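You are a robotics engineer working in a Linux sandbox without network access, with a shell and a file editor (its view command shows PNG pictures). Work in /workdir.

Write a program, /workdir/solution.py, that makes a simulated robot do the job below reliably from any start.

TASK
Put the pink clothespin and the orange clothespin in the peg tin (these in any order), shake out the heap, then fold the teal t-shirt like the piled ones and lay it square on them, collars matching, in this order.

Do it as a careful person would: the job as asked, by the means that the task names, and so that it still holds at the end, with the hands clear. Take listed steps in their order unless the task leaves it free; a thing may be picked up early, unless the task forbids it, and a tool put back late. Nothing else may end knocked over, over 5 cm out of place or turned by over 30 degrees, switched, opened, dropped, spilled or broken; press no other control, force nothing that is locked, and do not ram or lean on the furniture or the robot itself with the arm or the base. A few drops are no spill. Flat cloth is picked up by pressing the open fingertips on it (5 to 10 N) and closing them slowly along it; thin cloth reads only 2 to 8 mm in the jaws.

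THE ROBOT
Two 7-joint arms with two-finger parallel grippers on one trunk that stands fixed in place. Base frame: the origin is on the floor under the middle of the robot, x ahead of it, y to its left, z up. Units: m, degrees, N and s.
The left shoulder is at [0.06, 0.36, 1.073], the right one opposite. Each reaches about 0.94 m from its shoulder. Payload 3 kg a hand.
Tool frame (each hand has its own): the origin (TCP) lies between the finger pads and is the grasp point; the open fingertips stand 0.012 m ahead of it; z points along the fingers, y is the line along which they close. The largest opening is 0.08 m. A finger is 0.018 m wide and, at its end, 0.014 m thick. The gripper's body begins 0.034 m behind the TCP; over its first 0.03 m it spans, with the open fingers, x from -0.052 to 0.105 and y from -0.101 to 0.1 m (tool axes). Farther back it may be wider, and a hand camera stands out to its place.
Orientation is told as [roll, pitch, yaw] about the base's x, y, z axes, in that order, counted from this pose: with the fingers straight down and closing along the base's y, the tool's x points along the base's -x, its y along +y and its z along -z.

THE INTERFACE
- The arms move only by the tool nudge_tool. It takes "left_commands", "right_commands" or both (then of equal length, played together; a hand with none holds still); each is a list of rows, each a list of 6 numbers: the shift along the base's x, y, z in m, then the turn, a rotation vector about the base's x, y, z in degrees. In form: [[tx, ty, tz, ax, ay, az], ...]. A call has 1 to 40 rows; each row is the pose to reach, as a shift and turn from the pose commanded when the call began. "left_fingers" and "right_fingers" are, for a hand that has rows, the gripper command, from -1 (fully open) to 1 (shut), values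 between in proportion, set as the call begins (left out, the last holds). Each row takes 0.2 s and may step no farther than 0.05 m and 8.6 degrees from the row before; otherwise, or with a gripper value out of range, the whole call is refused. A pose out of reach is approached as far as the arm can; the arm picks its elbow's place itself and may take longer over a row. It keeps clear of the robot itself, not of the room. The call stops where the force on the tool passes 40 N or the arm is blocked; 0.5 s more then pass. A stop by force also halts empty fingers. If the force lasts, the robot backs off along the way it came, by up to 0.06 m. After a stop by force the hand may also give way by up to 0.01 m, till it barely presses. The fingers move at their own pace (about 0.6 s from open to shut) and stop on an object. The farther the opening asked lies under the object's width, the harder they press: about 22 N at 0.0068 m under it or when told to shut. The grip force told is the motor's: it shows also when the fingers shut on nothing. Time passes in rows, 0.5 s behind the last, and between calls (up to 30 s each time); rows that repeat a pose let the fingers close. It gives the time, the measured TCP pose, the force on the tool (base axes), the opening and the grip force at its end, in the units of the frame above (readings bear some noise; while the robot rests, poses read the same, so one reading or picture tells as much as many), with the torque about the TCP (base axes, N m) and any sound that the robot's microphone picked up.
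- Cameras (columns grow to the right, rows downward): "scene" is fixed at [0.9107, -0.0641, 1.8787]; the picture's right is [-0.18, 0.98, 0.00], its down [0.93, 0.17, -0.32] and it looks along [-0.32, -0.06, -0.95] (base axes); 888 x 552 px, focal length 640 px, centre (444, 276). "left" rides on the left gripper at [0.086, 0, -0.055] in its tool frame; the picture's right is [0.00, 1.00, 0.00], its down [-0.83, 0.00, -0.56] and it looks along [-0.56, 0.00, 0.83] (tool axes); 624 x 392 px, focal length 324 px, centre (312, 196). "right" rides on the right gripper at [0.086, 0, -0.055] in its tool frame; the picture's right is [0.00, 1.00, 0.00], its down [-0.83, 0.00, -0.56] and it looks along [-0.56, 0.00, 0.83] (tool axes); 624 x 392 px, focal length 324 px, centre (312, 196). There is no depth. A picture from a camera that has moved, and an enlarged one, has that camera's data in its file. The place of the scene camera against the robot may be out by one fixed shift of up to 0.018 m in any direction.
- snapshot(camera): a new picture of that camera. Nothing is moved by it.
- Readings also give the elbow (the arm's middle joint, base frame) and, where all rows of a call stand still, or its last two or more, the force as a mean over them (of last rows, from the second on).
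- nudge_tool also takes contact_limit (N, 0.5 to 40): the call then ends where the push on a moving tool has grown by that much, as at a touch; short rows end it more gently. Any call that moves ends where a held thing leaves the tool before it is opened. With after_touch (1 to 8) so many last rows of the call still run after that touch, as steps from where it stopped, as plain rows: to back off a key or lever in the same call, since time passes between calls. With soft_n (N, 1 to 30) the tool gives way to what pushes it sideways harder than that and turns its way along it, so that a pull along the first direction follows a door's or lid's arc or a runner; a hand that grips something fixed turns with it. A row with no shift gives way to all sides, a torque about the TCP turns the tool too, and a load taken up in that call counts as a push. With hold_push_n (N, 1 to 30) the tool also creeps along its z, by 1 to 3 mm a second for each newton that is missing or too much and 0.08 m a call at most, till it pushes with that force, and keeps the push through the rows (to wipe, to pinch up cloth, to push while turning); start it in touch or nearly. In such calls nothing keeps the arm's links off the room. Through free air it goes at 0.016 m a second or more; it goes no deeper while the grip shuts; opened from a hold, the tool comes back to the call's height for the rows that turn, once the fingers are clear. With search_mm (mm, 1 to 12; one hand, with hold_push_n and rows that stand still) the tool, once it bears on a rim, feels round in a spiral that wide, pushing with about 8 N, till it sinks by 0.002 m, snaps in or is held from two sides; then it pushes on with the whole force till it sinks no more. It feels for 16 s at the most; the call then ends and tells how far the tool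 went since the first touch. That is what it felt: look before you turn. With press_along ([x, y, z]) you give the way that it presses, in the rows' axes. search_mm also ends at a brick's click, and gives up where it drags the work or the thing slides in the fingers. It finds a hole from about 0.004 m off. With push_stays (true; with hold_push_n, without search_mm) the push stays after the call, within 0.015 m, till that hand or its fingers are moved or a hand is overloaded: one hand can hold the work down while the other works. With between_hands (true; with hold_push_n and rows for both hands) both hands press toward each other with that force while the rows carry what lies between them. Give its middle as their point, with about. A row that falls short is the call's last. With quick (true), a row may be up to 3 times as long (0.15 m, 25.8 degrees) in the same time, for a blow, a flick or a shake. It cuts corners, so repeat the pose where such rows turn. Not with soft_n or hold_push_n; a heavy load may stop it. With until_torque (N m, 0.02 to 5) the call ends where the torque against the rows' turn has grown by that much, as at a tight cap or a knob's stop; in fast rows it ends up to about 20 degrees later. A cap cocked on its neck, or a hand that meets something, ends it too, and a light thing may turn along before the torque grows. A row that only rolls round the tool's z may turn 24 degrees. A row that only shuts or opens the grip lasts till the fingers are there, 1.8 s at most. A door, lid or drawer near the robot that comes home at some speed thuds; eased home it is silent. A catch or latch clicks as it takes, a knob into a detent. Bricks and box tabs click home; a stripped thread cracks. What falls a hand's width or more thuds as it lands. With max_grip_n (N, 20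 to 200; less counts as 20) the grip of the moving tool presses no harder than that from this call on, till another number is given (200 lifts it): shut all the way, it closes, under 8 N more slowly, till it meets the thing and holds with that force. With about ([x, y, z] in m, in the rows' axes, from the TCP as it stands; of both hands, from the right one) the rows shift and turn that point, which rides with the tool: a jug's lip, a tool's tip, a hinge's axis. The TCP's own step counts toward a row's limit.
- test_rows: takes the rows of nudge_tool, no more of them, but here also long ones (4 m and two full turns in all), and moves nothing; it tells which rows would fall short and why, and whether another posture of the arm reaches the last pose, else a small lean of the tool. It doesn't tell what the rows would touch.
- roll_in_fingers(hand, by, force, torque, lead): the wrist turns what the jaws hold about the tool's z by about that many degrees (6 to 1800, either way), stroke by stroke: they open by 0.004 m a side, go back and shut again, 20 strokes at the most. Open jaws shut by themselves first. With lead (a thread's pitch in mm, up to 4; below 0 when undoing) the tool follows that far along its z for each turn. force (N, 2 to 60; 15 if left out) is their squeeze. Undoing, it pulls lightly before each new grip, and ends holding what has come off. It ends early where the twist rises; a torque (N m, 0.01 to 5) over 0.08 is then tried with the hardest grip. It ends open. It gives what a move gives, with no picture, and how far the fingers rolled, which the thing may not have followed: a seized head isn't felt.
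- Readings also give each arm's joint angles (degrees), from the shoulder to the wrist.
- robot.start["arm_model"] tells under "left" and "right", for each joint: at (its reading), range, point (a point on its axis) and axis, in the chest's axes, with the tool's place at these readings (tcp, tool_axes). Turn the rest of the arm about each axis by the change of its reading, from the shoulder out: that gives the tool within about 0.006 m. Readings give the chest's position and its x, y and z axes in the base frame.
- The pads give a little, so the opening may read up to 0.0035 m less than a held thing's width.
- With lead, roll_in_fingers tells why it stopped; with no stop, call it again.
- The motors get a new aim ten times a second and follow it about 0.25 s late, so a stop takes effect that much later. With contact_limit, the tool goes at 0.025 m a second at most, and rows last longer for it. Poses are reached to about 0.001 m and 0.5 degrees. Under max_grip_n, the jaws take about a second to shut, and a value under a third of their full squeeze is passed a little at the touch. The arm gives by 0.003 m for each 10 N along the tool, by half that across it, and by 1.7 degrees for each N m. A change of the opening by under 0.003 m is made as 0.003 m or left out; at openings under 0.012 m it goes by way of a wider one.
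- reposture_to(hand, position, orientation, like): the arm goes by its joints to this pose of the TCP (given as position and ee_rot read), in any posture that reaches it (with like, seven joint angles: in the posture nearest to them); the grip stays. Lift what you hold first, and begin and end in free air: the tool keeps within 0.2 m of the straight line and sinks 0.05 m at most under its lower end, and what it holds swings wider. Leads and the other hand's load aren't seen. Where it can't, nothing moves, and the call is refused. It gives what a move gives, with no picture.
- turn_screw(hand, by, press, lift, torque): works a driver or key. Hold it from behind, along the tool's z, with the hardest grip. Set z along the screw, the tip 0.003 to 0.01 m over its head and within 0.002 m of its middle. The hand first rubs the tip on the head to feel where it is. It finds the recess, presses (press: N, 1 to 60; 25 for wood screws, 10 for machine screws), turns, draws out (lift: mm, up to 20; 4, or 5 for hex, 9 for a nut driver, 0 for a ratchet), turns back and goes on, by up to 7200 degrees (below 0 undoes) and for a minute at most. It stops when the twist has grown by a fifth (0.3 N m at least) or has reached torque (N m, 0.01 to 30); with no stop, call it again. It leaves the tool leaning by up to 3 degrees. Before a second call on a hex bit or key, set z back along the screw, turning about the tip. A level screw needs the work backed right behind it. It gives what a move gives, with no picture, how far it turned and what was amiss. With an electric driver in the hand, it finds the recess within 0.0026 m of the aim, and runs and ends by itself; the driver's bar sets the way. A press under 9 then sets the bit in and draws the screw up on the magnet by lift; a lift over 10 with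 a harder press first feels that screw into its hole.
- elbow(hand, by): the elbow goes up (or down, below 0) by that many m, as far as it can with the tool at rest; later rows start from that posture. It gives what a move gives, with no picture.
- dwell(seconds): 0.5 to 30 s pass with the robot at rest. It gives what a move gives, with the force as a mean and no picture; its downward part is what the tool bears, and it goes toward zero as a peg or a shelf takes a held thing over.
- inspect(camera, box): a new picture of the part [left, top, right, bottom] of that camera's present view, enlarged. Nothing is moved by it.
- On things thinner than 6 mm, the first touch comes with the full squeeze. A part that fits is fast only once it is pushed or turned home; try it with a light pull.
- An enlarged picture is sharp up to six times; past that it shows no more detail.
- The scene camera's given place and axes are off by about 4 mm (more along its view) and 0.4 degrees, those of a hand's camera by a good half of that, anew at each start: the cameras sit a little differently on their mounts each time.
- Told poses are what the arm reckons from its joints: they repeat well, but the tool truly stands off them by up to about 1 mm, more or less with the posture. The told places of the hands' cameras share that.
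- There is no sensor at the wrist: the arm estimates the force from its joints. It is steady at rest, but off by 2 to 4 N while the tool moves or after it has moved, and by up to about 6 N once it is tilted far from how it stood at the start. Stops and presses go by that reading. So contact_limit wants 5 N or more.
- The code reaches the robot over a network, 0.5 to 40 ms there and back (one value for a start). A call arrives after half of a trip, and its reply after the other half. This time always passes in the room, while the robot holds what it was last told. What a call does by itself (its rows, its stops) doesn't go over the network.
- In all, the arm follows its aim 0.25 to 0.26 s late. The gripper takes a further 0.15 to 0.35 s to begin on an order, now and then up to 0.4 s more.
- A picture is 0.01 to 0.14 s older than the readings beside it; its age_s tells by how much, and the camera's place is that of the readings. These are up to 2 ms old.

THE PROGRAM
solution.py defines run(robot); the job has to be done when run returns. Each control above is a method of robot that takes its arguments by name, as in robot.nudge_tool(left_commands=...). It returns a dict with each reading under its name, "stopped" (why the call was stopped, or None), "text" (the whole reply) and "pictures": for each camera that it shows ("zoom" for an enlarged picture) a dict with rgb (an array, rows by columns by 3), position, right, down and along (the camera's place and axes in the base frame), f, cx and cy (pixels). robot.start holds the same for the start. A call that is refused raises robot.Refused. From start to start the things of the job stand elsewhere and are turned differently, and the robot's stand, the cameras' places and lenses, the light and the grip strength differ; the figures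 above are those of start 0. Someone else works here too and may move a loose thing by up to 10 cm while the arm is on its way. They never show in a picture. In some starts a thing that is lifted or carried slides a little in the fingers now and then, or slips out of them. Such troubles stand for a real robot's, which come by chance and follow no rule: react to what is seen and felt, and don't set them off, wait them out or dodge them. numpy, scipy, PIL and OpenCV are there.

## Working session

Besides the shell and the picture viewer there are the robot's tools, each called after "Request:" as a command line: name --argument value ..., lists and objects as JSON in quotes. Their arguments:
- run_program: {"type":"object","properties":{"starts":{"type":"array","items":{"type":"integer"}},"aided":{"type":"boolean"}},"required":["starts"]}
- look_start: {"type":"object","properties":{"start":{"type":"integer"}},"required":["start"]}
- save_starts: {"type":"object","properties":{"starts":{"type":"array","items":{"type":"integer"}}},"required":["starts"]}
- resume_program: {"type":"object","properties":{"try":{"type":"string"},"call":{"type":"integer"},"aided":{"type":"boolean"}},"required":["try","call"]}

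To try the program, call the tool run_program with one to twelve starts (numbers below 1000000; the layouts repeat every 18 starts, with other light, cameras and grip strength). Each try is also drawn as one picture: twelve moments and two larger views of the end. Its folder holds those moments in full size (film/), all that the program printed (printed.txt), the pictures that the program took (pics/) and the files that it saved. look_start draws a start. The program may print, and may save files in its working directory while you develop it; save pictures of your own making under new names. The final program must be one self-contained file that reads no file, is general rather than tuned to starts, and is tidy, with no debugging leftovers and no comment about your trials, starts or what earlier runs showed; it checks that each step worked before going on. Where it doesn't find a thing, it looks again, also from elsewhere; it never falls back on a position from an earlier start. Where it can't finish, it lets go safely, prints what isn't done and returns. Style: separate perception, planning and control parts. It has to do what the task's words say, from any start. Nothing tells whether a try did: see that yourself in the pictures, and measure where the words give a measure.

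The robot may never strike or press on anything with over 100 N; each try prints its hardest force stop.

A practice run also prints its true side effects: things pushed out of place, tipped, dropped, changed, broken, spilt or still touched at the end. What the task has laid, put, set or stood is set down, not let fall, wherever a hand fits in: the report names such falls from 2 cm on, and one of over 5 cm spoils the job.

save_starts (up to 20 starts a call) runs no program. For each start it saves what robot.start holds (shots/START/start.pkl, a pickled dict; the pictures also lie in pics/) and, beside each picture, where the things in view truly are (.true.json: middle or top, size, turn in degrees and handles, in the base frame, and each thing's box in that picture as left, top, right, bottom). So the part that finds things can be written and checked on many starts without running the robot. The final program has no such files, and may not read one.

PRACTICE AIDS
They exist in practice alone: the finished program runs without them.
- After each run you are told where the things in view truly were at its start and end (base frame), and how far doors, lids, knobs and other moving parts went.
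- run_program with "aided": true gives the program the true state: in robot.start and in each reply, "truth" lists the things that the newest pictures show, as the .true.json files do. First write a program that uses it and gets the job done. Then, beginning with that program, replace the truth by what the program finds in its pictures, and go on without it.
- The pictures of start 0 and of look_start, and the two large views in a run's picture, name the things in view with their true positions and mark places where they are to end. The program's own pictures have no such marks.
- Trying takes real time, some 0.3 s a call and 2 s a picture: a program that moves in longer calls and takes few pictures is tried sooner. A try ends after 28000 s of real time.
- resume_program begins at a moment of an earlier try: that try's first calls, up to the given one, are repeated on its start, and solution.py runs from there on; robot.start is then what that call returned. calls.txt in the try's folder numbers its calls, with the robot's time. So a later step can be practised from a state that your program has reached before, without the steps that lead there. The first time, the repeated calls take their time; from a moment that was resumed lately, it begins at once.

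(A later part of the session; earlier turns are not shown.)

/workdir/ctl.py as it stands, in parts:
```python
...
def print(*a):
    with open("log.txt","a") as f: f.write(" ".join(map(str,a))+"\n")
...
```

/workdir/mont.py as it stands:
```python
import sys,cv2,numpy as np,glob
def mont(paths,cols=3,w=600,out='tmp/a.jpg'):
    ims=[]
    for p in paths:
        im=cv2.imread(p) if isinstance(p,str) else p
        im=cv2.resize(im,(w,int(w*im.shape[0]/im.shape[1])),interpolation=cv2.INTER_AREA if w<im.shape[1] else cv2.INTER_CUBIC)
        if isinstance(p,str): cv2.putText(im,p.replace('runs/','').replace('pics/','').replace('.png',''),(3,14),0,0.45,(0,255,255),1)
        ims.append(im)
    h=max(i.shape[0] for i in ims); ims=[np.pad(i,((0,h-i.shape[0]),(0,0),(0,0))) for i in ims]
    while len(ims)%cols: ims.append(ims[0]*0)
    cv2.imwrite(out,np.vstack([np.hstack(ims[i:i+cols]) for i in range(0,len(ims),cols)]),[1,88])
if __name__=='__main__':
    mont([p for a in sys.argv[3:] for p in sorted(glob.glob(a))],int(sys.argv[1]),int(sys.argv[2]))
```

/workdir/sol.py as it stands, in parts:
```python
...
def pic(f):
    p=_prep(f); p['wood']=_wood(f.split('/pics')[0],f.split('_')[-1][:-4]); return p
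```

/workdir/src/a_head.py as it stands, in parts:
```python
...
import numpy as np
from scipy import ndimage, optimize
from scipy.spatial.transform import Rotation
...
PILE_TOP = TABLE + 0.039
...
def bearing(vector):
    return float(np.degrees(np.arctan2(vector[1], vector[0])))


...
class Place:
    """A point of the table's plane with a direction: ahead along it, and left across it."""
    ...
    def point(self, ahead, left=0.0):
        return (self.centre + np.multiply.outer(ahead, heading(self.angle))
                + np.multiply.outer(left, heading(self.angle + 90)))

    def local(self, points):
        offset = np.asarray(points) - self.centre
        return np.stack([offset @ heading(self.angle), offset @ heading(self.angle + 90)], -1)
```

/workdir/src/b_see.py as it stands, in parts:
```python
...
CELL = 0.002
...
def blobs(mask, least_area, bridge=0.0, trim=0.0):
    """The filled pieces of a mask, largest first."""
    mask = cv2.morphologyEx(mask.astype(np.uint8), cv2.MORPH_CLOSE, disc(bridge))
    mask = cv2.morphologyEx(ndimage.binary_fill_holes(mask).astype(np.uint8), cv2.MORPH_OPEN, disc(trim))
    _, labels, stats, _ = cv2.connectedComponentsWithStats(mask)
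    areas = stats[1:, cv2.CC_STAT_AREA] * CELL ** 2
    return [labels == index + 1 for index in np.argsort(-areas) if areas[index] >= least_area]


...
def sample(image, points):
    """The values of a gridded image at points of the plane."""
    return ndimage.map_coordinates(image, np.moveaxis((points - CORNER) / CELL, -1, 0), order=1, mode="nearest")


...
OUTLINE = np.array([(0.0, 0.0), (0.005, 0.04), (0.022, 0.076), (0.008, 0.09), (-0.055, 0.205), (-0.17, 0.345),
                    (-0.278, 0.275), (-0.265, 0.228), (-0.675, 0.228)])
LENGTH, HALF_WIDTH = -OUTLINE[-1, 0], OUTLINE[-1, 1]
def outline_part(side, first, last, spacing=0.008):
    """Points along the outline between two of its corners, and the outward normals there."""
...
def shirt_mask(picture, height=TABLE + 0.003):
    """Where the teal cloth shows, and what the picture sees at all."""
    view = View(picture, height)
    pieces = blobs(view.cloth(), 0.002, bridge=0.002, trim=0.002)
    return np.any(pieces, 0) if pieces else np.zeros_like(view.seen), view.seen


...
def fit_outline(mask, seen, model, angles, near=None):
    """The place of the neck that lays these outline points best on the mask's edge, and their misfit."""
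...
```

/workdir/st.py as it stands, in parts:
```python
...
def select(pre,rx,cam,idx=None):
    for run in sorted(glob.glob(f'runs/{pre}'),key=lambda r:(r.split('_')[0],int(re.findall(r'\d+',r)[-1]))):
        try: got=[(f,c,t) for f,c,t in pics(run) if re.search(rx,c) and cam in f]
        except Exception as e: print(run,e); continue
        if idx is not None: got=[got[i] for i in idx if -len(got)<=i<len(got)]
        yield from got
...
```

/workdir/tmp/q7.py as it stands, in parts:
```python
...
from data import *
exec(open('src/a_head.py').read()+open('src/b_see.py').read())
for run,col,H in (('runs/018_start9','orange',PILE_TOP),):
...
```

```bash
cd /workdir && cat src/e_job.py src/var.py src/dbg.py
```

```text
# ---------------------------------------------------------------------------------------------
# The job
# ---------------------------------------------------------------------------------------------

PINS = ("pink", "orange")


class Job:
    def __init__(self, robot):
        self.arms = Arms(robot)
        self.wood = {}
        self.pile = None

    # Looking

    def look(self, camera):
        picture = dict(self.arms.picture(camera))
        if camera in HANDS:
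            position, rotation = self.arms.pose(camera)
            picture["last_row"] = project(picture, position + rotation @ [0.009, 0, FINGERTIP])[1]
        if camera not in self.wood:
            self.wood[camera] = wood_colour(picture)
        picture["wood"] = self.wood[camera]
        return picture

    def look_from(self, **poses):
        self.arms.travel({hand: [pose] for hand, pose in poses.items()}, quick=True, rest=1)
        return [self.look(hand) for hand in poses]

    def search(self, what, find, hand, poses):
        """Look from one pose after the other till the thing is found."""
        for pose in poses:
            picture, = self.look_from(**{hand: pose})
            found = find(picture)
            if found is not None:
                return found, picture
        raise Trouble(f"{what} was not found")

    def locate_tin(self):
        poses = [((0.55, 0.26, 1.02), tool()), ((0.52, 0.34, 1.12), tool(0, -5)), ((0.56, 0.2, 1.25), tool(0, -10))]
        return self.search("the tin", find_tin, LEFT, poses)

    def locate_pile(self, about):
        x, y = about
        poses = [((x - back, y + aside, z), tool(0, -4))
                 for back, aside, z in ((0.2, 0, 1.27), (0.24, 0.05, 1.35), (0.17, -0.05, 1.3))]
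        self.pile, _ = self.search("the pile", find_pile, RIGHT, poses)
        return self.pile

    def locate_heap(self):
        heap = find_footprint(self.look_from(left=((0.52, 0.16, 1.25), tool(0, -6)),
                                             right=((0.52, -0.24, 1.25), tool(0, -6))))
        if heap is None:
            raise Trouble("the shirt was not found")
        return heap

    def pin_in_view(self, picture, colour):
        """The pin, be it on the table or on the pile."""
        for height in (TABLE, PILE_TOP):
            pin = find_pin(picture, colour, height)
            if pin is not None and ground(pin.centre, self.pile, 0.001) == height:
                return pin
        return None

    def locate_pin(self, colour):
        sights = [(RIGHT, ((0.62, -0.55, 1.0), tool())), (RIGHT, ((0.72, -0.50, 1.05), tool())),
                  (RIGHT, ((0.52, -0.30, 1.12), tool(0, -5))), (LEFT, ((0.52, 0.1, 1.1), tool(0, -5))),
                  (LEFT, ((0.68, 0.25, 1.1), tool()))]
        for hand, pose in sights:
            pin = self.pin_in_view(self.look_from(**{hand: pose})[0], colour)
            if pin is not None:
                return pin
        raise Trouble(f"the {colour} pin was not found")

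    # The pins

    def put_pins_in_tin(self, heap):
        tin, picture = self.locate_tin()
        for _ in range(8):
            inside = pins_in(picture, tin)
            missing = [colour for colour in PINS if colour not in inside]
            if not missing:
                return
            try:
                pin = self.pin_in_view(picture, missing[0]) or self.locate_pin(missing[0])
                if radius(LEFT, pin.centre) > 0.78:
                    self.pass_pin_over(missing[0], pin, relay_spot(heap, tin))
                else:
                    self.pick_pin(LEFT, missing[0], pin)
                    self.lay_pin_in_tin(inside.values())
            except Trouble as trouble:
                print(f"Trying again: {trouble}")
                self.rise()
                self.arms.travel({RIGHT: [((0.55, -0.45, 1.05), tool())]}, quick=True)
            tin, picture = self.locate_tin()
        raise Trouble("the pins are not both in the tin")

    def pin_grip(self, hand, pin, back=0.0):
        """The pose that takes a pin by its middle, drawn back along the fingers."""
        spot = at(pin.centre, ground(pin.centre, self.pile, 0.001) + 0.015)
        _, rotation = reaching(hand, spot, nearest_turn(pin.angle, 0, 180), spare=0.01)
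        return spot - back * rotation[:, 2], rotation

    def pick_pin(self, hand, colour, pin):
        arms, hemmed_in = self.arms, False
        for _ in range(5):
            arms.travel({hand: [self.pin_grip(hand, pin, 0.105)]}, {hand: 0.028}, rest=1)
            expected, pin = pin, self.pin_in_view(self.look(hand), colour)
            if pin is None:
                raise Trouble(f"the {colour} pin is no longer where it was")
            if np.linalg.norm(pin.centre - expected.centre) > 0.02:
                hemmed_in = False
            elif hemmed_in:
                pin.centre, hemmed_in = self.draw_pin_from_pile(hand, pin), False
            else:
                arms.travel({hand: [self.pin_grip(hand, pin, 0.04)]})
                arms.move({hand: [self.pin_grip(hand, pin)]}, contact_limit=8)
                hemmed_in = (arms.position(hand)[2] > TABLE + 0.024
                             and 0.001 < np.linalg.norm(off_pile(pin.centre, self.pile)) < 0.042)
                if not hemmed_in:
                    arms.set_gap([hand], 0, max_grip_n=20)
                    if 0.008 < arms.gap(hand) < 0.024:
                        arms.travel({hand: [(at(arms.position(hand), PILE_TOP + 0.045), None)]})
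                        return
                    arms.set_gap([hand], 0.028)
                    break
        raise Trouble(f"the {colour} pin was missed")

    def draw_pin_from_pile(self, hand, pin):
        """Make room for a finger: press on the pin with the shut fingertips and slide it aside."""
        arms, away = self.arms, off_pile(pin.centre, self.pile)
        distance = np.linalg.norm(away)
        position, rotation = self.pin_grip(hand, pin, 0.02)
        position += at(away / distance * max(0.024 - distance, 0), 0)
        arms.travel({hand: [(position + [0, 0, 0.03], rotation)]}, {hand: 0}, rest=1)
        arms.travel({hand: [(position, rotation)]})
        arms.press(hand, 8, 5)
        shift = away / distance * (0.047 - distance)
        arms.move({hand: [(arms.aim[hand][0] + at(shift, 0), None)]}, step=0.005, hold_push_n=8)
        arms.travel({hand: [(arms.aim[hand][0] + [0, 0, 0.05], None)]})
        return pin.centre + shift

    def lay_pin(self, hand, place, height, gap):
        arms = self.arms
        arms.travel({hand: [(at(place.centre, PILE_TOP + 0.045), tool(place.angle)),
                            (at(place.centre, height + 0.035), None)]})
        arms.move({hand: [(at(place.centre, height), None)]}, contact_limit=6)
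        arms.set_gap([hand], gap)
        arms.travel({hand: [(at(place.centre, TABLE + 0.14), None)]})

    def pass_pin_over(self, colour, pin, spot):
        """The right hand lays the pin where the left one reaches it, carrying it low and round the heap."""
        arms = self.arms
        self.pick_pin(RIGHT, colour, pin)
        arms.travel({RIGHT: [((spot[0] + 0.01, -0.22, PILE_TOP + 0.045), tool())], LEFT: [((0.45, 0.55, 1.1), tool())]})
        self.lay_pin(RIGHT, Place(spot, 0.0), TABLE + 0.014, 0.032)
        arms.travel({RIGHT: [(at(spot, 1.0), None), ((0.55, -0.45, 1.05), tool())]}, quick=True)

    def lay_pin_in_tin(self, taken):
        tin, _ = self.search("the tin", find_tin, LEFT, [((0.62, 0.27, 0.98), tool()), ((0.58, 0.26, 1.1), tool())])
        self.lay_pin(LEFT, tin_berth(tin, taken), TABLE + 0.018, 0.026)

    def rise(self):
        self.arms.move({hand: [(at(self.arms.position(hand), max(self.arms.position(hand)[2], 0.95)), None)]
                        for hand in HANDS})

    # The pile

    def slide_pile(self, goal):
        """Clasp the pile between both hands and slide it over the table."""
        arms, pile = self.arms, self.pile
        wide, near = pile_clasp(pile, 0.03), pile_clasp(pile, 0.004)
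        above = {hand: (position + [0, 0, 0.15], rotation) for hand, (position, rotation) in wide.items()}
        arms.travel(both([above, wide, near]), {LEFT: 0.004, RIGHT: 0.025})
        arms.stay(HANDS, 6, hold_push_n=15, between_hands=True)
        arms.move(pile_slide(pile, goal, arms.aim), hold_push_n=15, between_hands=True)
        away = 0.03 * at(arms.position(LEFT) - arms.position(RIGHT), 0) / arms.spread()
        arms.travel({hand: [(arms.position(hand) + sign * away + [0, 0, lift], None) for lift in (0, 0.16)]
                     for hand, sign in zip(HANDS, (1, -1))})

    def bring_pile(self, goal):
        for _ in range(3):
            self.slide_pile(goal)
            pile = self.locate_pile(goal.centre)
            note('PILE', pile.centre, pile.angle)
            if np.linalg.norm(pile.centre - goal.centre) < 0.018 and abs(pile.angle - goal.angle) < 4:
                return
        raise Trouble("the pile did not slide as it should")

    # The shirt

    def pinch(self, hand, point, yaw, gap, lean=0, least=0.001):
        """Press the open fingertips on the cloth and close them along it."""
        arms, spot = self.arms, at(point, ground(point, self.pile))
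        rotation = pinching(hand, spot, yaw, lean)
        start = spot - 0.032 * rotation[:, 2]
        arms.travel({hand: [(start + [0, 0, 0.07], rotation), (start, rotation)]}, {hand: gap}, max_grip_n=200)
        for attempt in range(3):
            arms.press(hand, 8)
            arms.stay([hand], 1, {hand: 0}, hold_push_n=8)
            if arms.gap(hand) >= least:
                return
            arms.travel({hand: [(start, rotation)]}, {hand: min(gap + 0.012 * (attempt + 1), 0.08)}, rest=2)
        raise Trouble("the cloth did not come into the fingers")

    def let_go(self, hands, gap=0.04, lift=0.1):
        self.arms.set_gap(hands, gap)
        self.arms.travel({hand: [(self.arms.position(hand) + [0, 0, lift], None)] for hand in hands})

    def stretch(self, most):
        """Draw the hands apart till the cloth between them is taut."""
        arms = self.arms
        apart = (arms.aim[LEFT][0] - arms.aim[RIGHT][0]) / arms.spread() * (most - arms.spread()) / 2
        arms.move({LEFT: [(arms.aim[LEFT][0] + apart, None)], RIGHT: [(arms.aim[RIGHT][0] - apart, None)]},
                  contact_limit=5)
        note('STRETCH', arms.spread())
        return arms.spread()

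    def take_lobe(self):
        """Lift the heap by the part that sticks out farthest, and shake it loose."""
        arms = self.arms
        heap = self.locate_heap()
        middle = GRID[heap].mean(0)
        lobe = find_tip(heap, lambda points: np.linalg.norm(points - middle, axis=1))
        yaw = nearest_turn(bearing(lobe.centre - middle) - 62, -90)
        note('LOBE', lobe.centre, lobe.angle, yaw)
        arms.travel({RIGHT: [((0.56, -0.40, 1.1), tool(70))], LEFT: [(at(lobe.centre, 1.0), tool(yaw / 2, 0))]}, quick=True)
        self.pinch(LEFT, lobe.point(0.018), yaw, 0.045)
        top = leaning(LEFT, (0.67, -0.05, 1.6), -30, 88)
        arms.travel({LEFT: [(at(arms.position(LEFT), 0.95), tool(yaw + (-30 - yaw) / 3, 0)),
                            leaning(LEFT, (0.68, -0.01, 1.2), -30, 45), top]})
        arms.travel({LEFT: [(top[0] + [0, 0, dz], None) for dz in (-0.04, 0.03, -0.04, 0.03, 0, 0)]}, quick=True)

    def take_tail(self):
        """Trail the lowest corner on the table and take it with the right hand."""
        arms = self.arms
        arms.travel({LEFT: [((0.67, -0.05, 1.53), None), leaning(LEFT, (0.64, 0.17, 1.40), -15, 70)],
                     RIGHT: [(None, None), ((0.61, -0.22, 1.03), tool(85))]}, rest=1)
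        mask, seen = shirt_mask(self.look(RIGHT), TABLE + 0.008)
        tail = find_tip(mask & ON_TABLE, lambda points: -points[:, 1])
        note('TAIL', tail.centre, tail.angle)
        self.pinch(RIGHT, tail.point(0.02), 90, 0.055)

    def lay_diagonal(self):
        arms = self.arms
        left, right = tool(-90, 35, 0), tool(90, 35, 0)
        arms.travel({LEFT: [((0.6, 0.25, 1.45), None), ((0.56, 0.30, 1.36), left)],
                     RIGHT: [((0.6, -0.12, 1.05), None), ((0.56, -0.35, 1.36), right)]})
        span = min(self.stretch(0.83) - 0.02, 0.72)
        y = span - 0.385
        arms.travel({LEFT: [(place, left) for place in ((0.56, y, 1.36), (0.60, y, 1.22), (0.84, y - 0.02, 1.02), (0.86, y - 0.13, 0.88))],
                     RIGHT: [(place, right) for place in ((0.56, -0.385, 1.36), (0.60, -0.385, 1.22), (0.84, -0.385, 1.02), (0.84, -0.385, 0.95))]})
        arms.set_gap([LEFT], 0.05)
        arms.travel({LEFT: [((0.8, 0.2, 1.05), None)]})

    def take_shoulder(self):
        picture, = self.look_from(left=((0.55, 0.05, 1.1), tool()))
        model = np.vstack([outline_part(-1, 0, 2), outline_part(1, 0, 6)])
        neck, misfit = fit_outline(*shirt_mask(picture), model, np.arange(70, 190, 6.0))
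        note('NECK', neck.centre, neck.angle, misfit)
        if misfit > 0.0045:
            raise Trouble("the shoulder does not show")
        self.pinch(LEFT, neck.point(-0.10, 0.222), neck.angle - 180, 0.04)

    def shake_out(self):
        """Hold the shirt up by one side and fling it out over the table."""
        arms, left = self.arms, 0.095
        arms.travel(both([{LEFT: ((0.63, 0.0, 1.0), None), RIGHT: ((0.75, -0.42, 1.05), None)},
                          side_hold(0.6, 1.36, left - 0.04, left - 0.53)]))
        right = left - self.stretch(0.64) + 0.004
        arms.travel(both([side_hold(0.6, 1.36, left, right), side_hold(0.40, 1.36, left, right)]), rest=4)
        arms.travel(both([side_hold(x, z, left, right) for x, z in FLING]), quick=True)
        self.look('scene')
        x = 0.48 if V['half'] == 3 else 0.565
        arms.travel(both([side_hold(x + 0.02, 0.80, left, right, 0.035), side_hold(x, 0.775, left, right, 0.04)]))
        self.look('scene')

    def fold_in_half(self):
        arms = self.arms
        self.let_go(HANDS, 0.035)
        picture, _ = self.look_from(left=((0.50, -0.02, 1.27), tool()), right=((0.46, -0.42, 1.27), tool()))
        mask, seen = shirt_mask(picture)
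        near, far = true_cross_line(self)
        cross = Place(near, bearing(far - near))
        ahead = np.arange(-0.05, 0.6, 0.002)
        covered = ahead[sample(mask.astype(np.float32), cross.point(ahead)) > 0.5]
        note('CROSS', near, far, covered.min(), covered.max())
        far = covered.max() - 0.015
        near = far - 0.333 if V['half'] == 3 else covered.min() + 0.015
        near = max(near, (0.557 - cross.centre[0]) / heading(cross.angle)[0])
        left_u = 0.12 if V['half'] == 3 else 0.213
        arms.reposture(LEFT, ((0.5, 0.1, 0.95), tool(-15, 18)), NEAR_POSTURE)
        arms.reposture(RIGHT, (at((0.87, cross.point(far)[1]), 0.89), tool(175, -20)), FAR_POSTURE)
        arms.travel({LEFT: [(at(cross.point(near - 0.03, 0.1), 0.86), None)]})
        self.pinch(LEFT, cross.point(near), cross.angle - 20, 0.045, 24)
        excess = max(cross.point(far)[0] - 0.895, 0)
        if V['half'] == 2:
            arms.travel({LEFT: [(at(cross.point(near), 0.775), None), (at(cross.point(near - excess), 0.775), None)]})
            self.look('scene')
        far -= excess
        self.pinch(RIGHT, cross.point(far), cross.angle + 177, 0.045, 15)
        self.look('scene')
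        start, end = arms.position(LEFT)[:2], arms.position(RIGHT)[:2]
        span, yaws = float(np.linalg.norm(end - start)), {LEFT: -20, RIGHT: 177}

        def hold(x, y, z, angle, rise=0.0):
            return line_hold(Place(Place(np.array([x, y]), angle).point(-span / 2), angle), z, span, yaws, rise)

        x, y = (start + end) / 2
        middle = -0.035 + left_u - 0.115 - span / 2
        arms.travel(both([hold(x, y, 0.92, -8), hold(0.70, -0.14, 1.19, -35), hold(0.74, middle, 1.19, -75)]))
        span = self.stretch(span + 0.04) - 0.012
        arms.travel(both([hold(0.915, middle, 1.16, -90)]), rest=2)
        self.look('scene')
        x = 0.485 if V['half'] == 3 else 0.585
        arms.travel(both([hold(0.90, middle, 1.09, -90), hold(0.62, middle, 0.83, -90, 0.015),
                          hold(x, middle, 0.775, -90, 0.04)]), step=0.035)
        self.look('scene')
        if V['half'] != 3:
            self.let_go([LEFT], 0.035)
            picture, = self.look_from(left=((0.53, -0.02, 1.12), tool()))
            mask, seen = shirt_mask(picture)
            xs = np.arange(0.5, 0.8, 0.002)
            edge = xs[sample(mask.astype(np.float32), np.c_[xs, np.full_like(xs, -0.035)]) > 0.5].min()
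            note('FOLDEDGE', edge)
            self.pinch(LEFT, np.array([edge + 0.008, -0.035]), -90, 0.045)
            left, right = arms.position(LEFT), arms.aim[RIGHT][0]
            arms.travel({LEFT: [(at(left, 0.772), None), ((0.485, left[1], 0.778), None)],
                         RIGHT: [(None, None), (right + [0.485 - left[0], 0, 0], None)]})

    def take_collar_end(self):
        arms = self.arms
        self.let_go([RIGHT], 0.04)
        arms.travel({RIGHT: [((0.66, -0.28, 1.02), tool(90)), ((0.79, -0.19, 1.0), tool(90))]}, rest=1)
        picture = self.look(RIGHT)
        neck = true_neck(self)
        v, u, yaw, gap = {'S': (-0.035, 0.115, 90, 0.06), 'T': (-0.032, 0.135, 180, 0.06), 'I': (-0.045, 0.125, 90, 0.045)}[V['end']]
        self.pinch(RIGHT, neck.point(v, u), yaw, gap)
        note('ENDGAP', arms.gap(RIGHT))
        return yaw

    def lay_on_pile(self, yaw):
        arms, pile = self.arms, self.pile
        start, end = arms.position(LEFT)[:2], arms.position(RIGHT)[:2]
        span = float(np.linalg.norm(end - start)) - 0.005
        yaws = {LEFT: -20 if V['half'] == 3 else -90, RIGHT: yaw}
        angle = bearing(end - start)
        arms.travel(both([line_hold(Place(start, angle), 0.92, span, yaws),
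                          line_hold(Place(np.array([0.55, -0.14]), -25), 1.29, span, yaws),
                          line_hold(Place(pile.point(-0.172, 0.115), pile.angle), 1.29, span, yaws)]), rest=2)
        self.look('scene')
        stages = [line_hold(Place(pile.point(-0.172, 0.11 - across), pile.angle), PILE_TOP + height, span, yaws)
                  for across, height in TO_AND_FRO]
        arms.travel(both(stages[:3]), step=0.035)
        self.look('scene')
        arms.travel(both(stages[3:]), step=0.035)
        self.let_go(HANDS, 0.045, 0.14)
        arms.travel({LEFT: [((0.5, 0.1, 1.1), tool(-60))], RIGHT: [((0.65, -0.45, 1.15), tool(20))]}, quick=True)
        self.look_from(right=((0.48, -0.44, 1.25), tool(0, -4)))
        self.look('scene')


def run(robot):
    job = Job(robot)
    heap = job.locate_heap()
    home = job.locate_pile((0.76, -0.38))
    job.put_pins_in_tin(heap)
    job.bring_pile(TURNED_PILE)
    job.take_lobe()
    job.take_tail()
    job.lay_diagonal()
    job.take_shoulder()
    job.shake_out()
    job.fold_in_half()
    job.lay_on_pile(job.take_collar_end())
    job.slide_pile(home)
    job.look_from(left=((0.52, 0.1, 1.25), tool(0, -6)), right=((0.56, -0.38, 1.25), tool(0, -4)))
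def variant(n):
    k=[0,1,2,3,4,5,7,8,9,13,14,17].index(n)
    return dict(half=1+k%3,end='STIS'[k//3])

# ===== development shim =====
import time as _time, sys as _sys, json as _json, traceback as _tb
STARTX={0.5046:0,0.6081:1,0.5667:2,0.6719:3,0.3334:4,0.4792:5,0.4814:6,0.4078:7,0.5684:8,0.4058:9,0.4815:10,0.3344:11,0.4837:12,0.4057:13,0.524:14,0.5711:15,0.4077:16,0.6441:17}
def note(*a):
    with open("log.txt","a") as f: f.write(" ".join(str(np.round(x,4).tolist()) if isinstance(x,(np.ndarray,float)) else str(x) for x in a)+"\n")
class Spy:
    def __init__(s,r):
        s.r=r; s.start=r.start; s.Refused=r.Refused; s.t0=_time.time(); s.truth=r.start.get('truth',[]); s.n=0
        x=r.start['left_position'][0]; s.layout=STARTX[min(STARTX,key=lambda k:abs(k-x))]
    def __getattr__(s,name):
        def call(**k):
            L=getattr(s.r,name)(**k); s.n+=1
            f=_sys._getframe(1); who=[]
            while f and len(who)<2:
                if f.f_code.co_name not in ('move','travel','stay','set_gap','picture','reposture','<dictcomp>','<listcomp>'): who.append(f"{f.f_code.co_name}:{f.f_lineno}")
                f=f.f_back
            if name in('snapshot','inspect'):
                s.truth=L.get('truth',s.truth)
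                note(f"#{s.n} PIC {k['camera']} {who[0]}",_json.dumps([{a:t[a] for a in t if a in('name','centre','top','yaw','own_corners','neck','top_z','lies_open','corners')} for t in L.get('truth',[])]))
            else:
                note(f"#{s.n} [{L['time']:.1f}s rt{_time.time()-s.t0:.0f}] {' '.join(who)} stop={L['stopped']}")
                for h in HANDS: note('    ',h[0],L[h+'_position'],L[h+'_ee_rot'],'F',L[h+'_wrist_force'],'gap',L[h+'_finger_gap'],'q',L[h+'_joint angles'])
            return L
        return call
    def thing(s,name): return next((t for t in s.truth if name in t['name']),None)
def _shirt(job):
    t=job.arms.robot.thing('teal')
    if t is None: job.look('scene'); t=job.arms.robot.thing('teal')
    return np.array(t['own_corners'])[:,:2],np.array(t['neck'])[:2]
def true_cross_line(job):
    K,n=_shirt(job); H=K[:2][np.argsort(K[:2,0])]; S=K[2:][np.argsort(K[2:,0])]
    return S+0.456*(H-S)
def true_neck(job):
    K,n=_shirt(job); return Place(n,0.0)
V={}
_run=run
def run(robot):
    spy=Spy(robot); V.update(variant(spy.layout)); note('VARIANT',V); print(V)
    try: _run(spy)
    except Exception: note(_tb.format_exc()); print(_tb.format_exc()[-300:])
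```

```bash
cd /workdir && cat st.py fin.py sol.py mock2.py lg.py; ls runs | tail -30
```

```text
import sys,glob
from data import pics
from lib import *
from mont import mont
# usage: st.py run_prefix caller_regex camera z x0,x1,y0,y1 res cols [index list]
import re
def select(pre,rx,cam,idx=None):
    for run in sorted(glob.glob(f'runs/{pre}'),key=lambda r:(r.split('_')[0],int(re.findall(r'\d+',r)[-1]))):
        try: got=[(f,c,t) for f,c,t in pics(run) if re.search(rx,c) and cam in f]
        except Exception as e: print(run,e); continue
        if idx is not None: got=[got[i] for i in idx if -len(got)<=i<len(got)]
        yield from got
if __name__=='__main__':
    pre,rx,cam=sys.argv[1:4]; idx=[int(i) for i in sys.argv[8].split(',')] if len(sys.argv)>8 else None
    ims=[]
    for f,c,t in select(pre,rx,cam,idx):
        if sys.argv[4]=='raw':
            im=cv2.imread(f)
            if sys.argv[5]!='-':
                l,tp,r,b=map(int,sys.argv[5].split(',')); im=im[tp:b,l:r].copy()
            w=int(sys.argv[6]); im=cv2.resize(im,(w,w*im.shape[0]//im.shape[1]),interpolation=cv2.INTER_AREA if w<im.shape[1] else cv2.INTER_CUBIC)
        else:
            z=float(sys.argv[4]); x0,x1,y0,y1=map(float,sys.argv[5].split(',')); res=float(sys.argv[6])
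            im=grid(ortho(loadpic(f),z,(x0,x1),(y0,y1),res),(x0,x1),(y0,y1),res)[:,:,::-1].copy()
        cv2.putText(im,f.replace('runs/','').replace('pics/','').replace('.png',''),(30,im.shape[0]-8),0,0.42,(0,255,255),1); ims.append(im)
    mont(ims,int(sys.argv[7]),ims[0].shape[1])
"""final state in the pile's frame: fin.py runglob caller_regex cam idx"""
import sys,glob,re
from data import pics
from lib import *
from mont import mont
def frame_ortho(p,c,ang,z,res=0.001,A=0.26,B=0.22):
    a=np.arange(A,-A,-res); b=np.arange(B,-B,-res); X,Y=np.meshgrid(a,b,indexing='ij'); t=np.radians(ang)
    P=np.stack([c[0]+X*np.cos(t)-Y*np.sin(t),c[1]+X*np.sin(t)+Y*np.cos(t),np.full_like(X,z)],-1)
    uv=project(p,P).astype(np.float32)-0.5
    im=cv2.remap(p['rgb'],uv[...,0],uv[...,1],cv2.INTER_CUBIC)[:,:,::-1].copy()
    for m,col in((0,(0,255,255)),(0.025,(0,0,255)),(-0.025,(0,0,255))):
        o=im.copy(); cv2.rectangle(o,(int((B-0.143-m)/res),int((A-0.186-m)/res)),(int((B+0.143+m)/res),int((A+0.186+m)/res)),col,1); im=cv2.addWeighted(im,0.45,o,0.55,0)
    return im
if __name__=='__main__':
    ims=[]; idx=[int(i) for i in sys.argv[4].split(',')]; res=float(sys.argv[5]) if len(sys.argv)>5 else 0.0012
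    for run in sorted(glob.glob('runs/'+sys.argv[1]),key=lambda r:(r.split('_')[0],int(re.findall(r'\d+',r)[-1]))):
        b=None; got=[]
        for f,c,t in pics(run):
            b=t.get('folded beige t-shirt',b)
            if re.search(sys.argv[2],c) and sys.argv[3] in f: got.append((f,b))
        for i in idx:
            if -len(got)<=i<len(got):
                f,b=got[i]; im=frame_ortho(loadpic(f),b['centre'],b['yaw']+90,0.797,res)
                cv2.putText(im,f.replace('runs/','').replace('pics/','')[:-4],(3,12),0,0.42,(0,255,255),1); ims.append(im)
    mont(ims,min(len(ims),int(sys.argv[6]) if len(sys.argv)>6 else 4),ims[0].shape[1])
"""the solution's parts as a module, for offline tests"""
import numpy as np
exec(compile(''.join(open('/workdir/src/'+f).read() for f in ('a_head.py','b_see.py','c_plan.py')),'parts','exec'))
from lib import loadpic
from data import pics
import functools,glob as _g
@functools.lru_cache(None)
def _wood(run,cam):
    f=[f for f in sorted(_g.glob(f'{run}/pics/*_{cam}.png')) if '/000_' not in f or cam=='scene'][0]
    return wood_colour(_prep(f))
def _prep(f):
    p=loadpic(f)
    if 'scene' not in f: p['last_row']=p['cy']+p['f']*((0.009-0.086)*-0.83+(0.012+0.055)*-0.56)/((0.009-0.086)*-0.56+(0.012+0.055)*0.83)
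    return p
def pic(f):
    p=_prep(f); p['wood']=_wood(f.split('/pics')[0],f.split('_')[-1][:-4]); return p
"""kinematic dry run with faked perception: prints rows out of reach, joint jumps, and arm clearances"""
import sys,types,numpy as np,pickle,os,traceback
from kin import *
from ctl import R0
from clear import clearance
class Refused(Exception): pass
def who():
    f=sys._getframe(2); w=[]
    while f and len(w)<2:
        if f.f_code.co_filename=='solution.py' and f.f_code.co_name not in('move','travel','stay','set_gap','call','reposture'): w.append(f"{f.f_code.co_name}:{f.f_lineno}")
        f=f.f_back
    return ' '.join(w)
def stack():
    f=sys._getframe(1); w=[]
    while f: w.append(f.f_code.co_name); f=f.f_back
    return w
class Mock:
    Refused=Refused
    def __init__(s,n):
        s.start=pickle.load(open(f'/workdir/shots/{n}/start.pkl','rb')); s.t=0; s.n=0
        s.q={h:np.array(s.start[h+'_joint angles'],float) for h in ('left','right')}
        s.cmd={h:fk(h,s.q[h]) for h in s.q}; s.gap={h:0.08 for h in s.q}; s.F={h:[0,0,0] for h in s.q}; s.stop=None; s.marks={}
    def reply(s):
        d=dict(s.start); d.update(time=s.t,stopped=s.stop,truth=[]); s.stop=None
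        for h in s.q:
            P,T=fk(h,s.q[h]); d[h+'_position']=P.round(4).tolist(); d[h+'_ee_rot']=Rot.from_matrix(T@R0).as_euler("xyz",degrees=True).round(2).tolist(); d[h+'_joint angles']=s.q[h].round().tolist(); d[h+'_finger_gap']=s.gap[h]; d[h+'_wrist_force']=s.F[h]
        return d
    def snapshot(s,camera): return s.reply()
    def reposture_to(s,hand,position,orientation,like=None):
        R=rpy(*orientation); q,e,a=ik(hand,position,R,like if like is not None else s.q[hand],200)
        if e>0.002: print('reposture fails',hand,position,who())
        s.q[hand]=q; s.cmd[hand]=(np.array(position,float),R); s.t+=4; print('  repost',hand,q.round(),clearance(s.q['left'],s.q['right'])); return s.reply()
    def dwell(s,seconds): s.t+=seconds; return s.reply()
    def nudge_tool(s,quick=False,**a):
        k=3 if quick else 1; s.n+=1; H=[h for h in s.q if h+'_commands' in a]; st=stack()
        for w in st:
            if w in STEPS: s.marks.setdefault(w,round(s.t))
        rows={h:np.array(a[h+'_commands']) for h in H}; n=len(rows[H[0]]); assert 1<=n<=40
        base=dict(s.cmd); prev={h:np.zeros(6) for h in H}; worst={h:0 for h in H}; dq={h:0 for h in H}; cl=(9,)
        for h in H:
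            s.F[h]=[0,0,0]
            if h+'_fingers' in a: s.gap[h]=max(0.012 if 'pick_pin' in st else 0.0065,(1-a[h+'_fingers'])*0.04)
        if 'stretch' in st:
            d=np.linalg.norm(base['left'][0]-base['right'][0]); want=0.76 if 'lay_diagonal' in st else 0.56 if 'shake_out' in st else d+0.01
            for h in H: rows[h]=rows[h]*(want-d)/2/np.linalg.norm(rows[h][-1,:3])
            s.stop='contact'
        for i in range(n):
            for h in H:
                r=rows[h][i]; p0,Ra=base[h]
                assert np.linalg.norm(r[:3]-prev[h][:3])<=0.05*k+1e-9
                assert (Rot.from_rotvec(r[3:],degrees=True)*Rot.from_rotvec(prev[h][3:],degrees=True).inv()).magnitude()<=np.radians(8.6*k)
                prev[h]=r; p=p0+r[:3]
                if 'hold_push_n' in a and 'between_hands' not in a:
                    s.F[h]=(-8*Ra[:,2]).tolist()
                    if n>1: p=p+0.014*Ra[:,2]
                s.cmd[h]=(p,Rot.from_rotvec(r[3:],degrees=True).as_matrix()@Ra)
                q,e,an=ik(h,*s.cmd[h],s.q[h]); dq[h]=max(dq[h],np.abs(q-s.q[h]).max()); s.q[h]=q; worst[h]=max(worst[h],e,an/1000)
            cl=min(cl,clearance(s.q['left'],s.q['right']))
        for h in H:
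            if worst[h]>0.002 or dq[h]>25*(1.6 if quick else 1) or VERB: print('call',s.n,who(),h,'short %.3f'%worst[h],'dq %.0f'%dq[h],s.cmd[h][0].round(3),s.q[h].round())
        if cl[0]<0.19: print('   clearance',who(),cl)
        s.t+=0.5+0.2*n; return s.reply()
VERB='-v' in sys.argv
STEPS='put_pins_in_tin slide_pile take_lobe take_tail lay_diagonal take_shoulder shake_out fold_in_half take_collar_end lay_on_pile'.split()
n=int(sys.argv[1]); m=Mock(n); os.chdir('/workdir/tmp'); open('log.txt','w')
G={}; exec(compile(open('/workdir/solution.py').read(),'solution.py','exec'),G)
Place,Box,GRID=G['Place'],G['Box'],G['GRID']; A=np.array
S=dict(pin=0,pile=0)
def rect(x0,x1,y0,y1): return (GRID[...,0]>x0)&(GRID[...,0]<x1)&(GRID[...,1]>y0)&(GRID[...,1]<y1)
def dot(x,y,r): return np.linalg.norm(GRID-[x,y],axis=-1)<r
G['wood_colour']=lambda p:(0,0)
G['find_footprint']=lambda ps: dot(0.73,-0.005,0.11)|(dot(0.665,-0.10,0.03) if n in(0,1,3,7,9) else dot(0.79,0.08,0.03))
G['find_tin']=lambda p:Box(A([0.65,0.31]),80.,0.135,0.11)
def npick(): return S['pin']
G['pins_in']=lambda p,t:{c:A([0.65,0.33]) for c in ('pink','orange')[:S['pin']//2]}
def find_pin(p,c,h):
    if S['pin']%2: return Box(A([0.6,0.16]),0.,0.076,0.02)
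    return Box(A([0.65,-0.58] if c=='pink' else [0.86,-0.55]),10.,0.076,0.02)
G['find_pin']=find_pin
lp=G['Job'].lay_pin
def lay_pin(*a): lp(*a); S['pin']+=1
G['Job'].lay_pin=lay_pin
def find_pile(p): S['pile']+=1; return Place(A([0.76,-0.38]),3.) if S['pile']==1 else Place(A([0.665,-0.445]),-44.)
G['find_pile']=find_pile
def shirt_mask(p,*a):
    st=stack(); x=0.48 if G['V'].get('half')==3 else 0.565
    return (rect(0.64,0.68,-0.08,0.2) if 'take_tail' in st else rect(x-0.01,x+0.44,-0.48,0.2)),np.ones(GRID.shape[:2],bool)
G['shirt_mask']=shirt_mask
G['fit_outline']=lambda *a,**k:(Place(A([0.72,0.187]),131.),0.002)
G['true_cross_line']=lambda j:(A([0.58,-0.14]),A([1.0,-0.14]))
G['true_neck']=lambda j:Place(A([0.81,-0.15]),0.)
G['run'](m); print('time',m.t,m.marks); os.system('grep -A30 Traceback log.txt')
import sys,re,json
names=[a[1:] for a in sys.argv[1:] if a.startswith('+')]
for d in [a for a in sys.argv[1:] if not a.startswith('+')]:
    L=open(d+'/log.txt').read().split('\n'); print('==',d); out=[]; last={}; rt=0
    for i,l in enumerate(L):
        m=re.match(r'#(\d+) \[(.*?)s rt(\d+)\] (\S+).*? stop=(.*)',l)
        if m:
            g=[re.search(r'gap (\S+)',L[i+k]).group(1) for k in (1,2)]; rt=m.group(3)
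            st='' if m.group(5)=='None' else ' !!'+m.group(5)[:90]
            key=(round(float(g[0])*1000),round(float(g[1])*1000))
            if key!=last.get('g') or st: out.append(f"{m.group(1)} {m.group(2)}s {m.group(4)} {key[0]}/{key[1]}{st}")
            last['g']=key
        elif ' PIC ' in l:
            for t in json.loads(l[l.index('['):]):
                if any(n in t['name'] for n in names):
                    v=(t.get('centre') or t.get('top'),t.get('yaw'))
                    if v!=last.get(t['name']): out.append(f"<{l.split()[0]} {t['name'][:6]} {v}>")
                    last[t['name']]=v
        elif l and not l.startswith('    '): out.append('\n  '+l+'\n')
    print('; '.join(out),'rt',rt)
018_start3
018_start4
018_start5
018_start7
018_start8
018_start9
019_start0
019_start1
019_start13
019_start14
019_start17
019_start2
019_start3
019_start4
019_start5
019_start7
019_start8
019_start9
020_start0
020_start1
020_start13
020_start14
020_start17
020_start2
020_start3
020_start4
020_start5
020_start7
020_start8
020_start9
```

```bash
cd /workdir && cat data.py; python st.py '020_*' 'look_from.*fold_in_half' left 0.753 0.45,1.1,-0.62,0.3 0.002 4 0 && cp tmp/a.jpg tmp/a1.jpg && python st.py '020_*' 'look_from.*fold_in_half' right 0.792 0.45,1.1,-0.72,0.2 0.002 4 0 && cp tmp/a.jpg tmp/a2.jpg
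```

```text
import glob,json,re
from lib import *
def pics(run):
    """pictures of a run with the logged truth"""
    fs=[f for f in sorted(glob.glob(run+'/pics/*.png')) if not f.split('/')[-1].startswith('000')]
    L=[];last=''
    for l in open(run+'/log.txt'):
        m=re.match(r'#(\d+) \[.*?\] (.*?) stop=',l)
        if m: last=m.group(2)
        if ' PIC ' in l: L.append((l,last))
    fs=fs[len(fs)-len(L):]
    for f,(l,last) in zip(fs,L):
        assert l.split()[2] in f,(f,l)
        yield f,l.split()[3]+' '+last,{t['name']:t for t in json.loads(l[l.index('['):])}
```

View /workdir/tmp/a1.jpg

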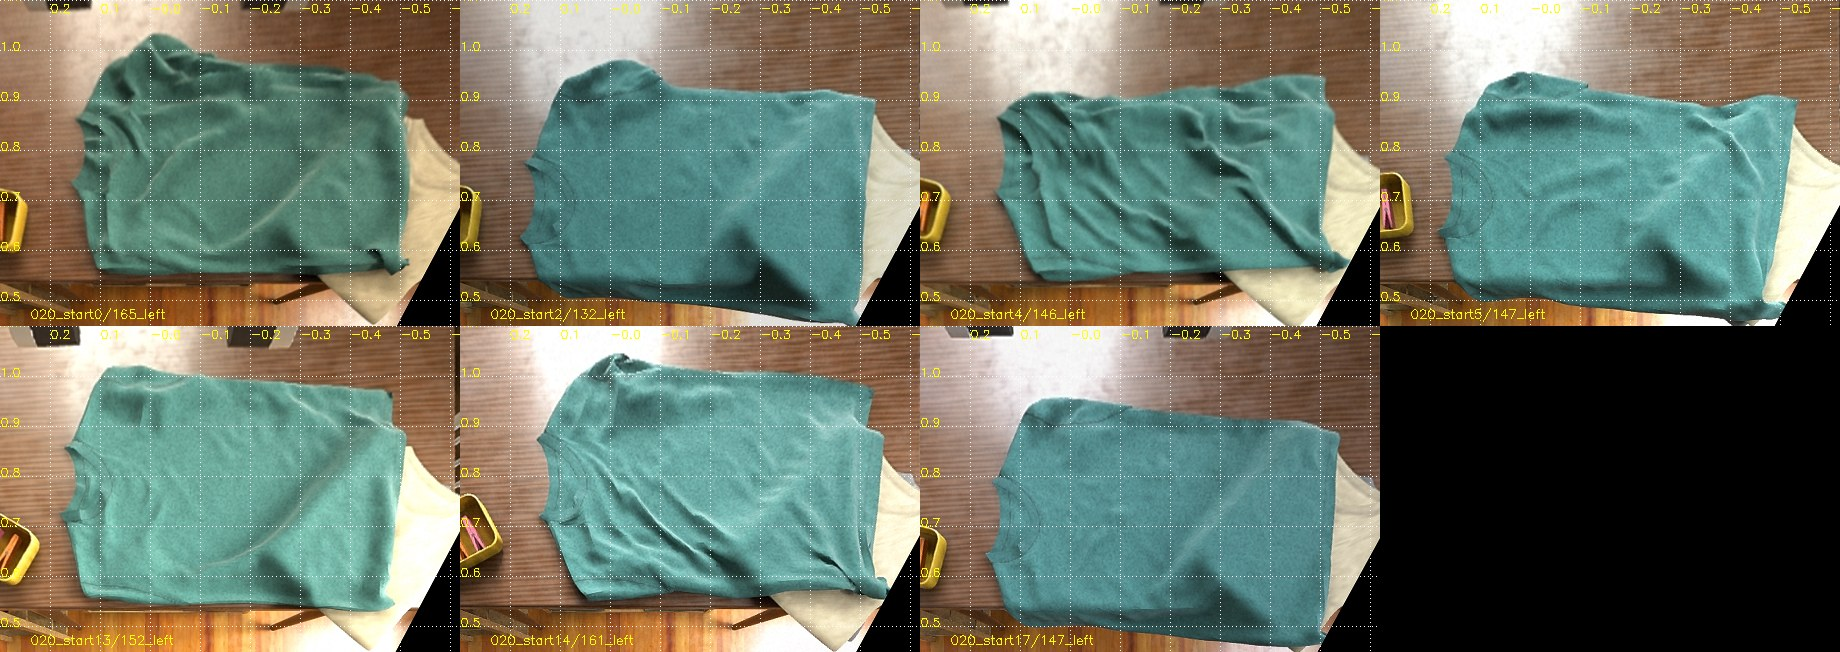

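View /workdir/tmp/a2.jpg

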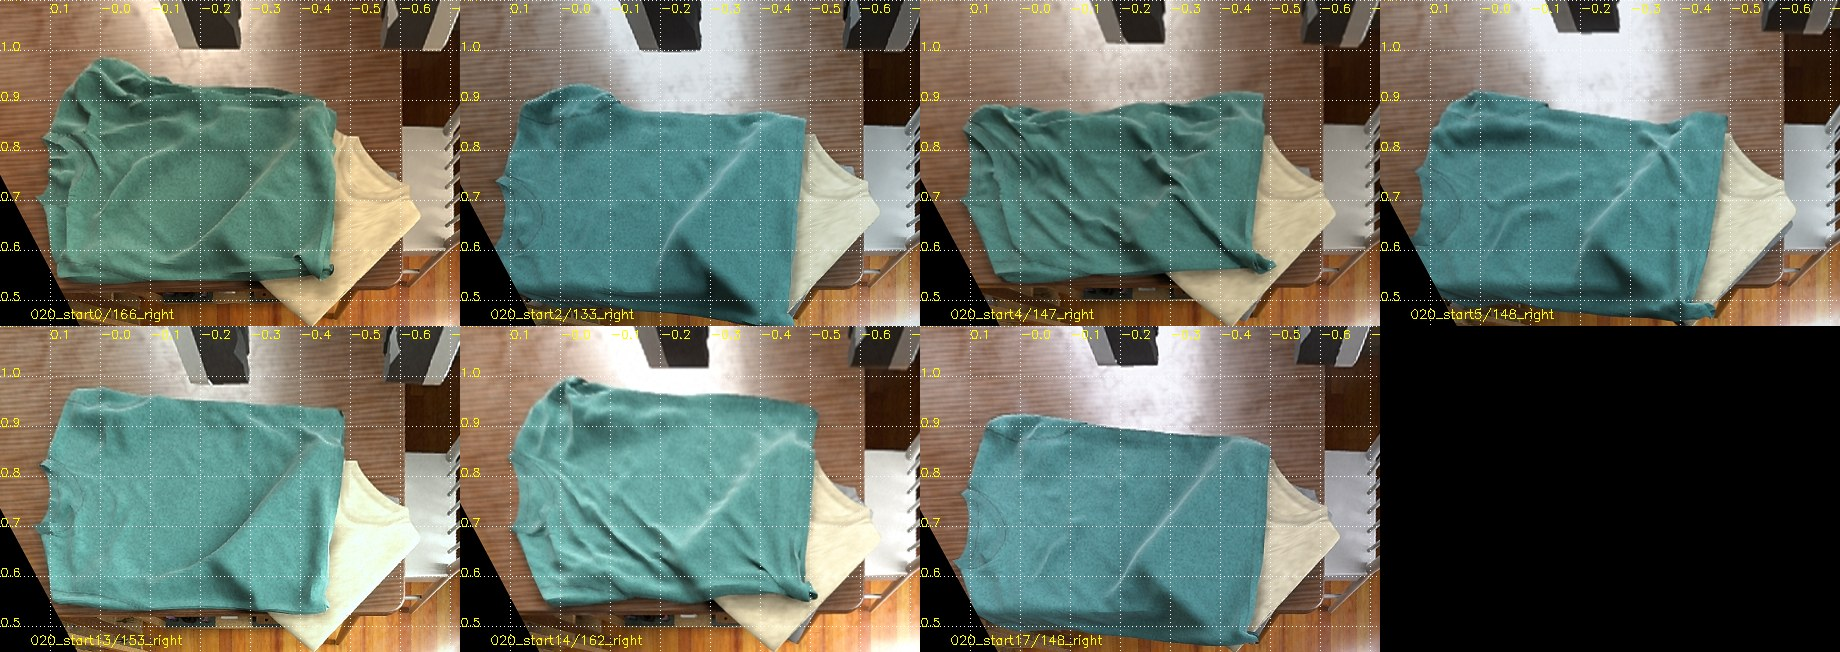

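```bash
cd /workdir && python - <<'E'
import re
s=open('src/b_see.py').read()
s=s.replace("(-0.278, 0.275), (-0.265, 0.228), (-0.675, 0.228)])","(-0.278, 0.275), (-0.265, 0.228), (-0.638, 0.228)])")
s+='''

def find_neck(picture, angles, shoulders=False):
    """The back of the neck, ahead being out of the collar, from the collar's outline."""
    model = np.vstack([outline_part(side, 0, 4 if shoulders else 2) for side in (1, -1)])
    neck, misfit = fit_outline(*shirt_mask(picture), model, angles)
    return neck if misfit < 0.004 else None


def covered(mask, line, reach=0.7):
    """From where to where along a line the mask lies."""
    ahead = np.arange(-reach, reach, CELL)
    inside = ahead[sample(mask.astype(np.float32), line.point(ahead)) > 0.5]
    return (inside.min(), inside.max()) if len(inside) else (np.nan, np.nan)


def find_hem(picture, neck):
    """The middle of the hem where it lies on the pile, ahead being towards the collar."""
    mask, _ = shirt_mask(picture, PILE_TOP + 0.003)
    axis = Place(neck.point(-LENGTH), 90.0)
    left = np.linspace(-0.15, 0.15, 31)
    ahead = np.array([covered(mask, Place(axis.point(0, aside), axis.angle), 0.2)[0] for aside in left])
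    if np.isnan(ahead).mean() > 0.3:
        return None
    slope, offset, *_ = stats.theilslopes(ahead[~np.isnan(ahead)], left[~np.isnan(ahead)])
    return Place(axis.point(offset), axis.angle - np.degrees(np.arctan(slope)))
'''
s=s.replace("_, labels, stats, _ = cv2.connectedComponentsWithStats(mask)\n    areas = stats[1:","_, labels, sizes, _ = cv2.connectedComponentsWithStats(mask)\n    areas = sizes[1:")
open('src/b_see.py','w').write(s)
s=open('src/a_head.py').read()
s=s.replace("from scipy import ndimage, optimize","from scipy import ndimage, optimize, stats")
open('src/a_head.py','w').write(s)
E
cat > t_cross.py <<'E'
from sol import *
from st import select
import sys,time
pre=sys.argv[1]
for (f,c,t),(g,_,_) in zip(select(pre,'look_from.*fold_in_half','left',[0]),select(pre,'look_from.*fold_in_half','right',[0])):
    T=t['teal t-shirt'] if 'teal t-shirt' in t else [v for k,v in t.items() if 'teal' in k][0]
    K=np.array(T['own_corners'])[:,:2]; H=K[:2][np.argsort(K[:2,0])]; S=K[2:][np.argsort(K[2:,0])]; C=S+0.456*(H-S)
    t0=time.time(); neck=find_neck(pic(f),np.arange(66,117,5.)); hem=find_hem(pic(g),neck); dt=time.time()-t0
    mask,_=shirt_mask(pic(f))
    mid=neck.centre+0.542*(hem.centre-neck.centre); ax=bearing(neck.centre-hem.centre)
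    print(f[5:17],'neck',neck.centre.round(3),round(neck.angle,1),'true',np.round(T['neck'][:2],3),'hem',hem.centre.round(3),round(hem.angle,1),'trueH',round(bearing(H[1]-H[0])+90,1),'trueS',round(bearing(S[1]-S[0])+90,1),'trueC',round(bearing(C[1]-C[0])+90,1),'ax',round(ax,1),'len %.3f'%np.linalg.norm(neck.centre-hem.centre),'dv %.3f'%Place(C[0],bearing(C[1]-C[0])).local(mid)[1],np.round(covered(mask,Place(mid,0)),3),'%.1fs'%dt)
E
python t_cross.py '020_*'
```

```text
020_start0/p neck [0.796 0.128] 85.9 true [0.799 0.135] hem [ 0.75  -0.464] 89.3 trueH 90.0 trueS 81.3 trueC 84.7 ax 85.6 len 0.594 dv 0.021 [-0.212  0.198] 0.2s
020_start2/p neck [0.694 0.15 ] 84.6 true [0.694 0.149] hem [ 0.634 -0.467] 84.3 trueH 87.1 trueS 83.1 trueC 85.1 ax 84.4 len 0.620 dv 0.025 [-0.168  0.256] 0.2s
020_start4/p neck [0.788 0.127] 89.1 true [0.791 0.135] hem [ 0.778 -0.478] 84.3 trueH 95.7 trueS 85.1 trueC 91.2 ax 89.0 len 0.605 dv 0.028 [-0.226  0.132] 0.1s
020_start5/p neck [0.708 0.154] 84.9 true [0.71  0.155] hem [ 0.651 -0.462] 79.9 trueH 86.9 trueS 78.1 trueC 82.4 ax 84.7 len 0.618 dv 0.024 [-0.192  0.23 ] 0.1s
020_start13/ neck [0.787 0.148] 85.6 true [0.788 0.147] hem [ 0.737 -0.472] 82.4 trueH 86.5 trueS 83.1 trueC 84.9 ax 85.4 len 0.622 dv 0.021 [-0.212  0.228] 0.1s
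020_start14/ neck [0.795 0.119] 91.3 true [0.797 0.124] hem [ 0.81  -0.501] 86.6 trueH 88.7 trueS 91.5 trueC 90.1 ax 91.3 len 0.620 dv 0.023 [-0.24   0.202] 0.1s
020_start17/ neck [0.713 0.138] 85.2 true [0.716 0.146] hem [ 0.66  -0.484] 84.0 trueH 87.0 trueS 79.5 trueC 83.2 ax 85.1 len 0.624 dv 0.016 [-0.2   0.24] 0.2s
```

```bash
cd /workdir && python st.py '020_*' 'take_collar_end' right 0.755 0.45,1.0,-0.45,0.2 0.0015 4 0 && cp tmp/a.jpg tmp/a1.jpg && python st.py '020_*' 'look_from.*fold_in_half' left 0.755 0.45,1.05,-0.45,0.2 0.0015 4 1 && cp tmp/a.jpg tmp/a2.jpg
```

```text
(no output)
```

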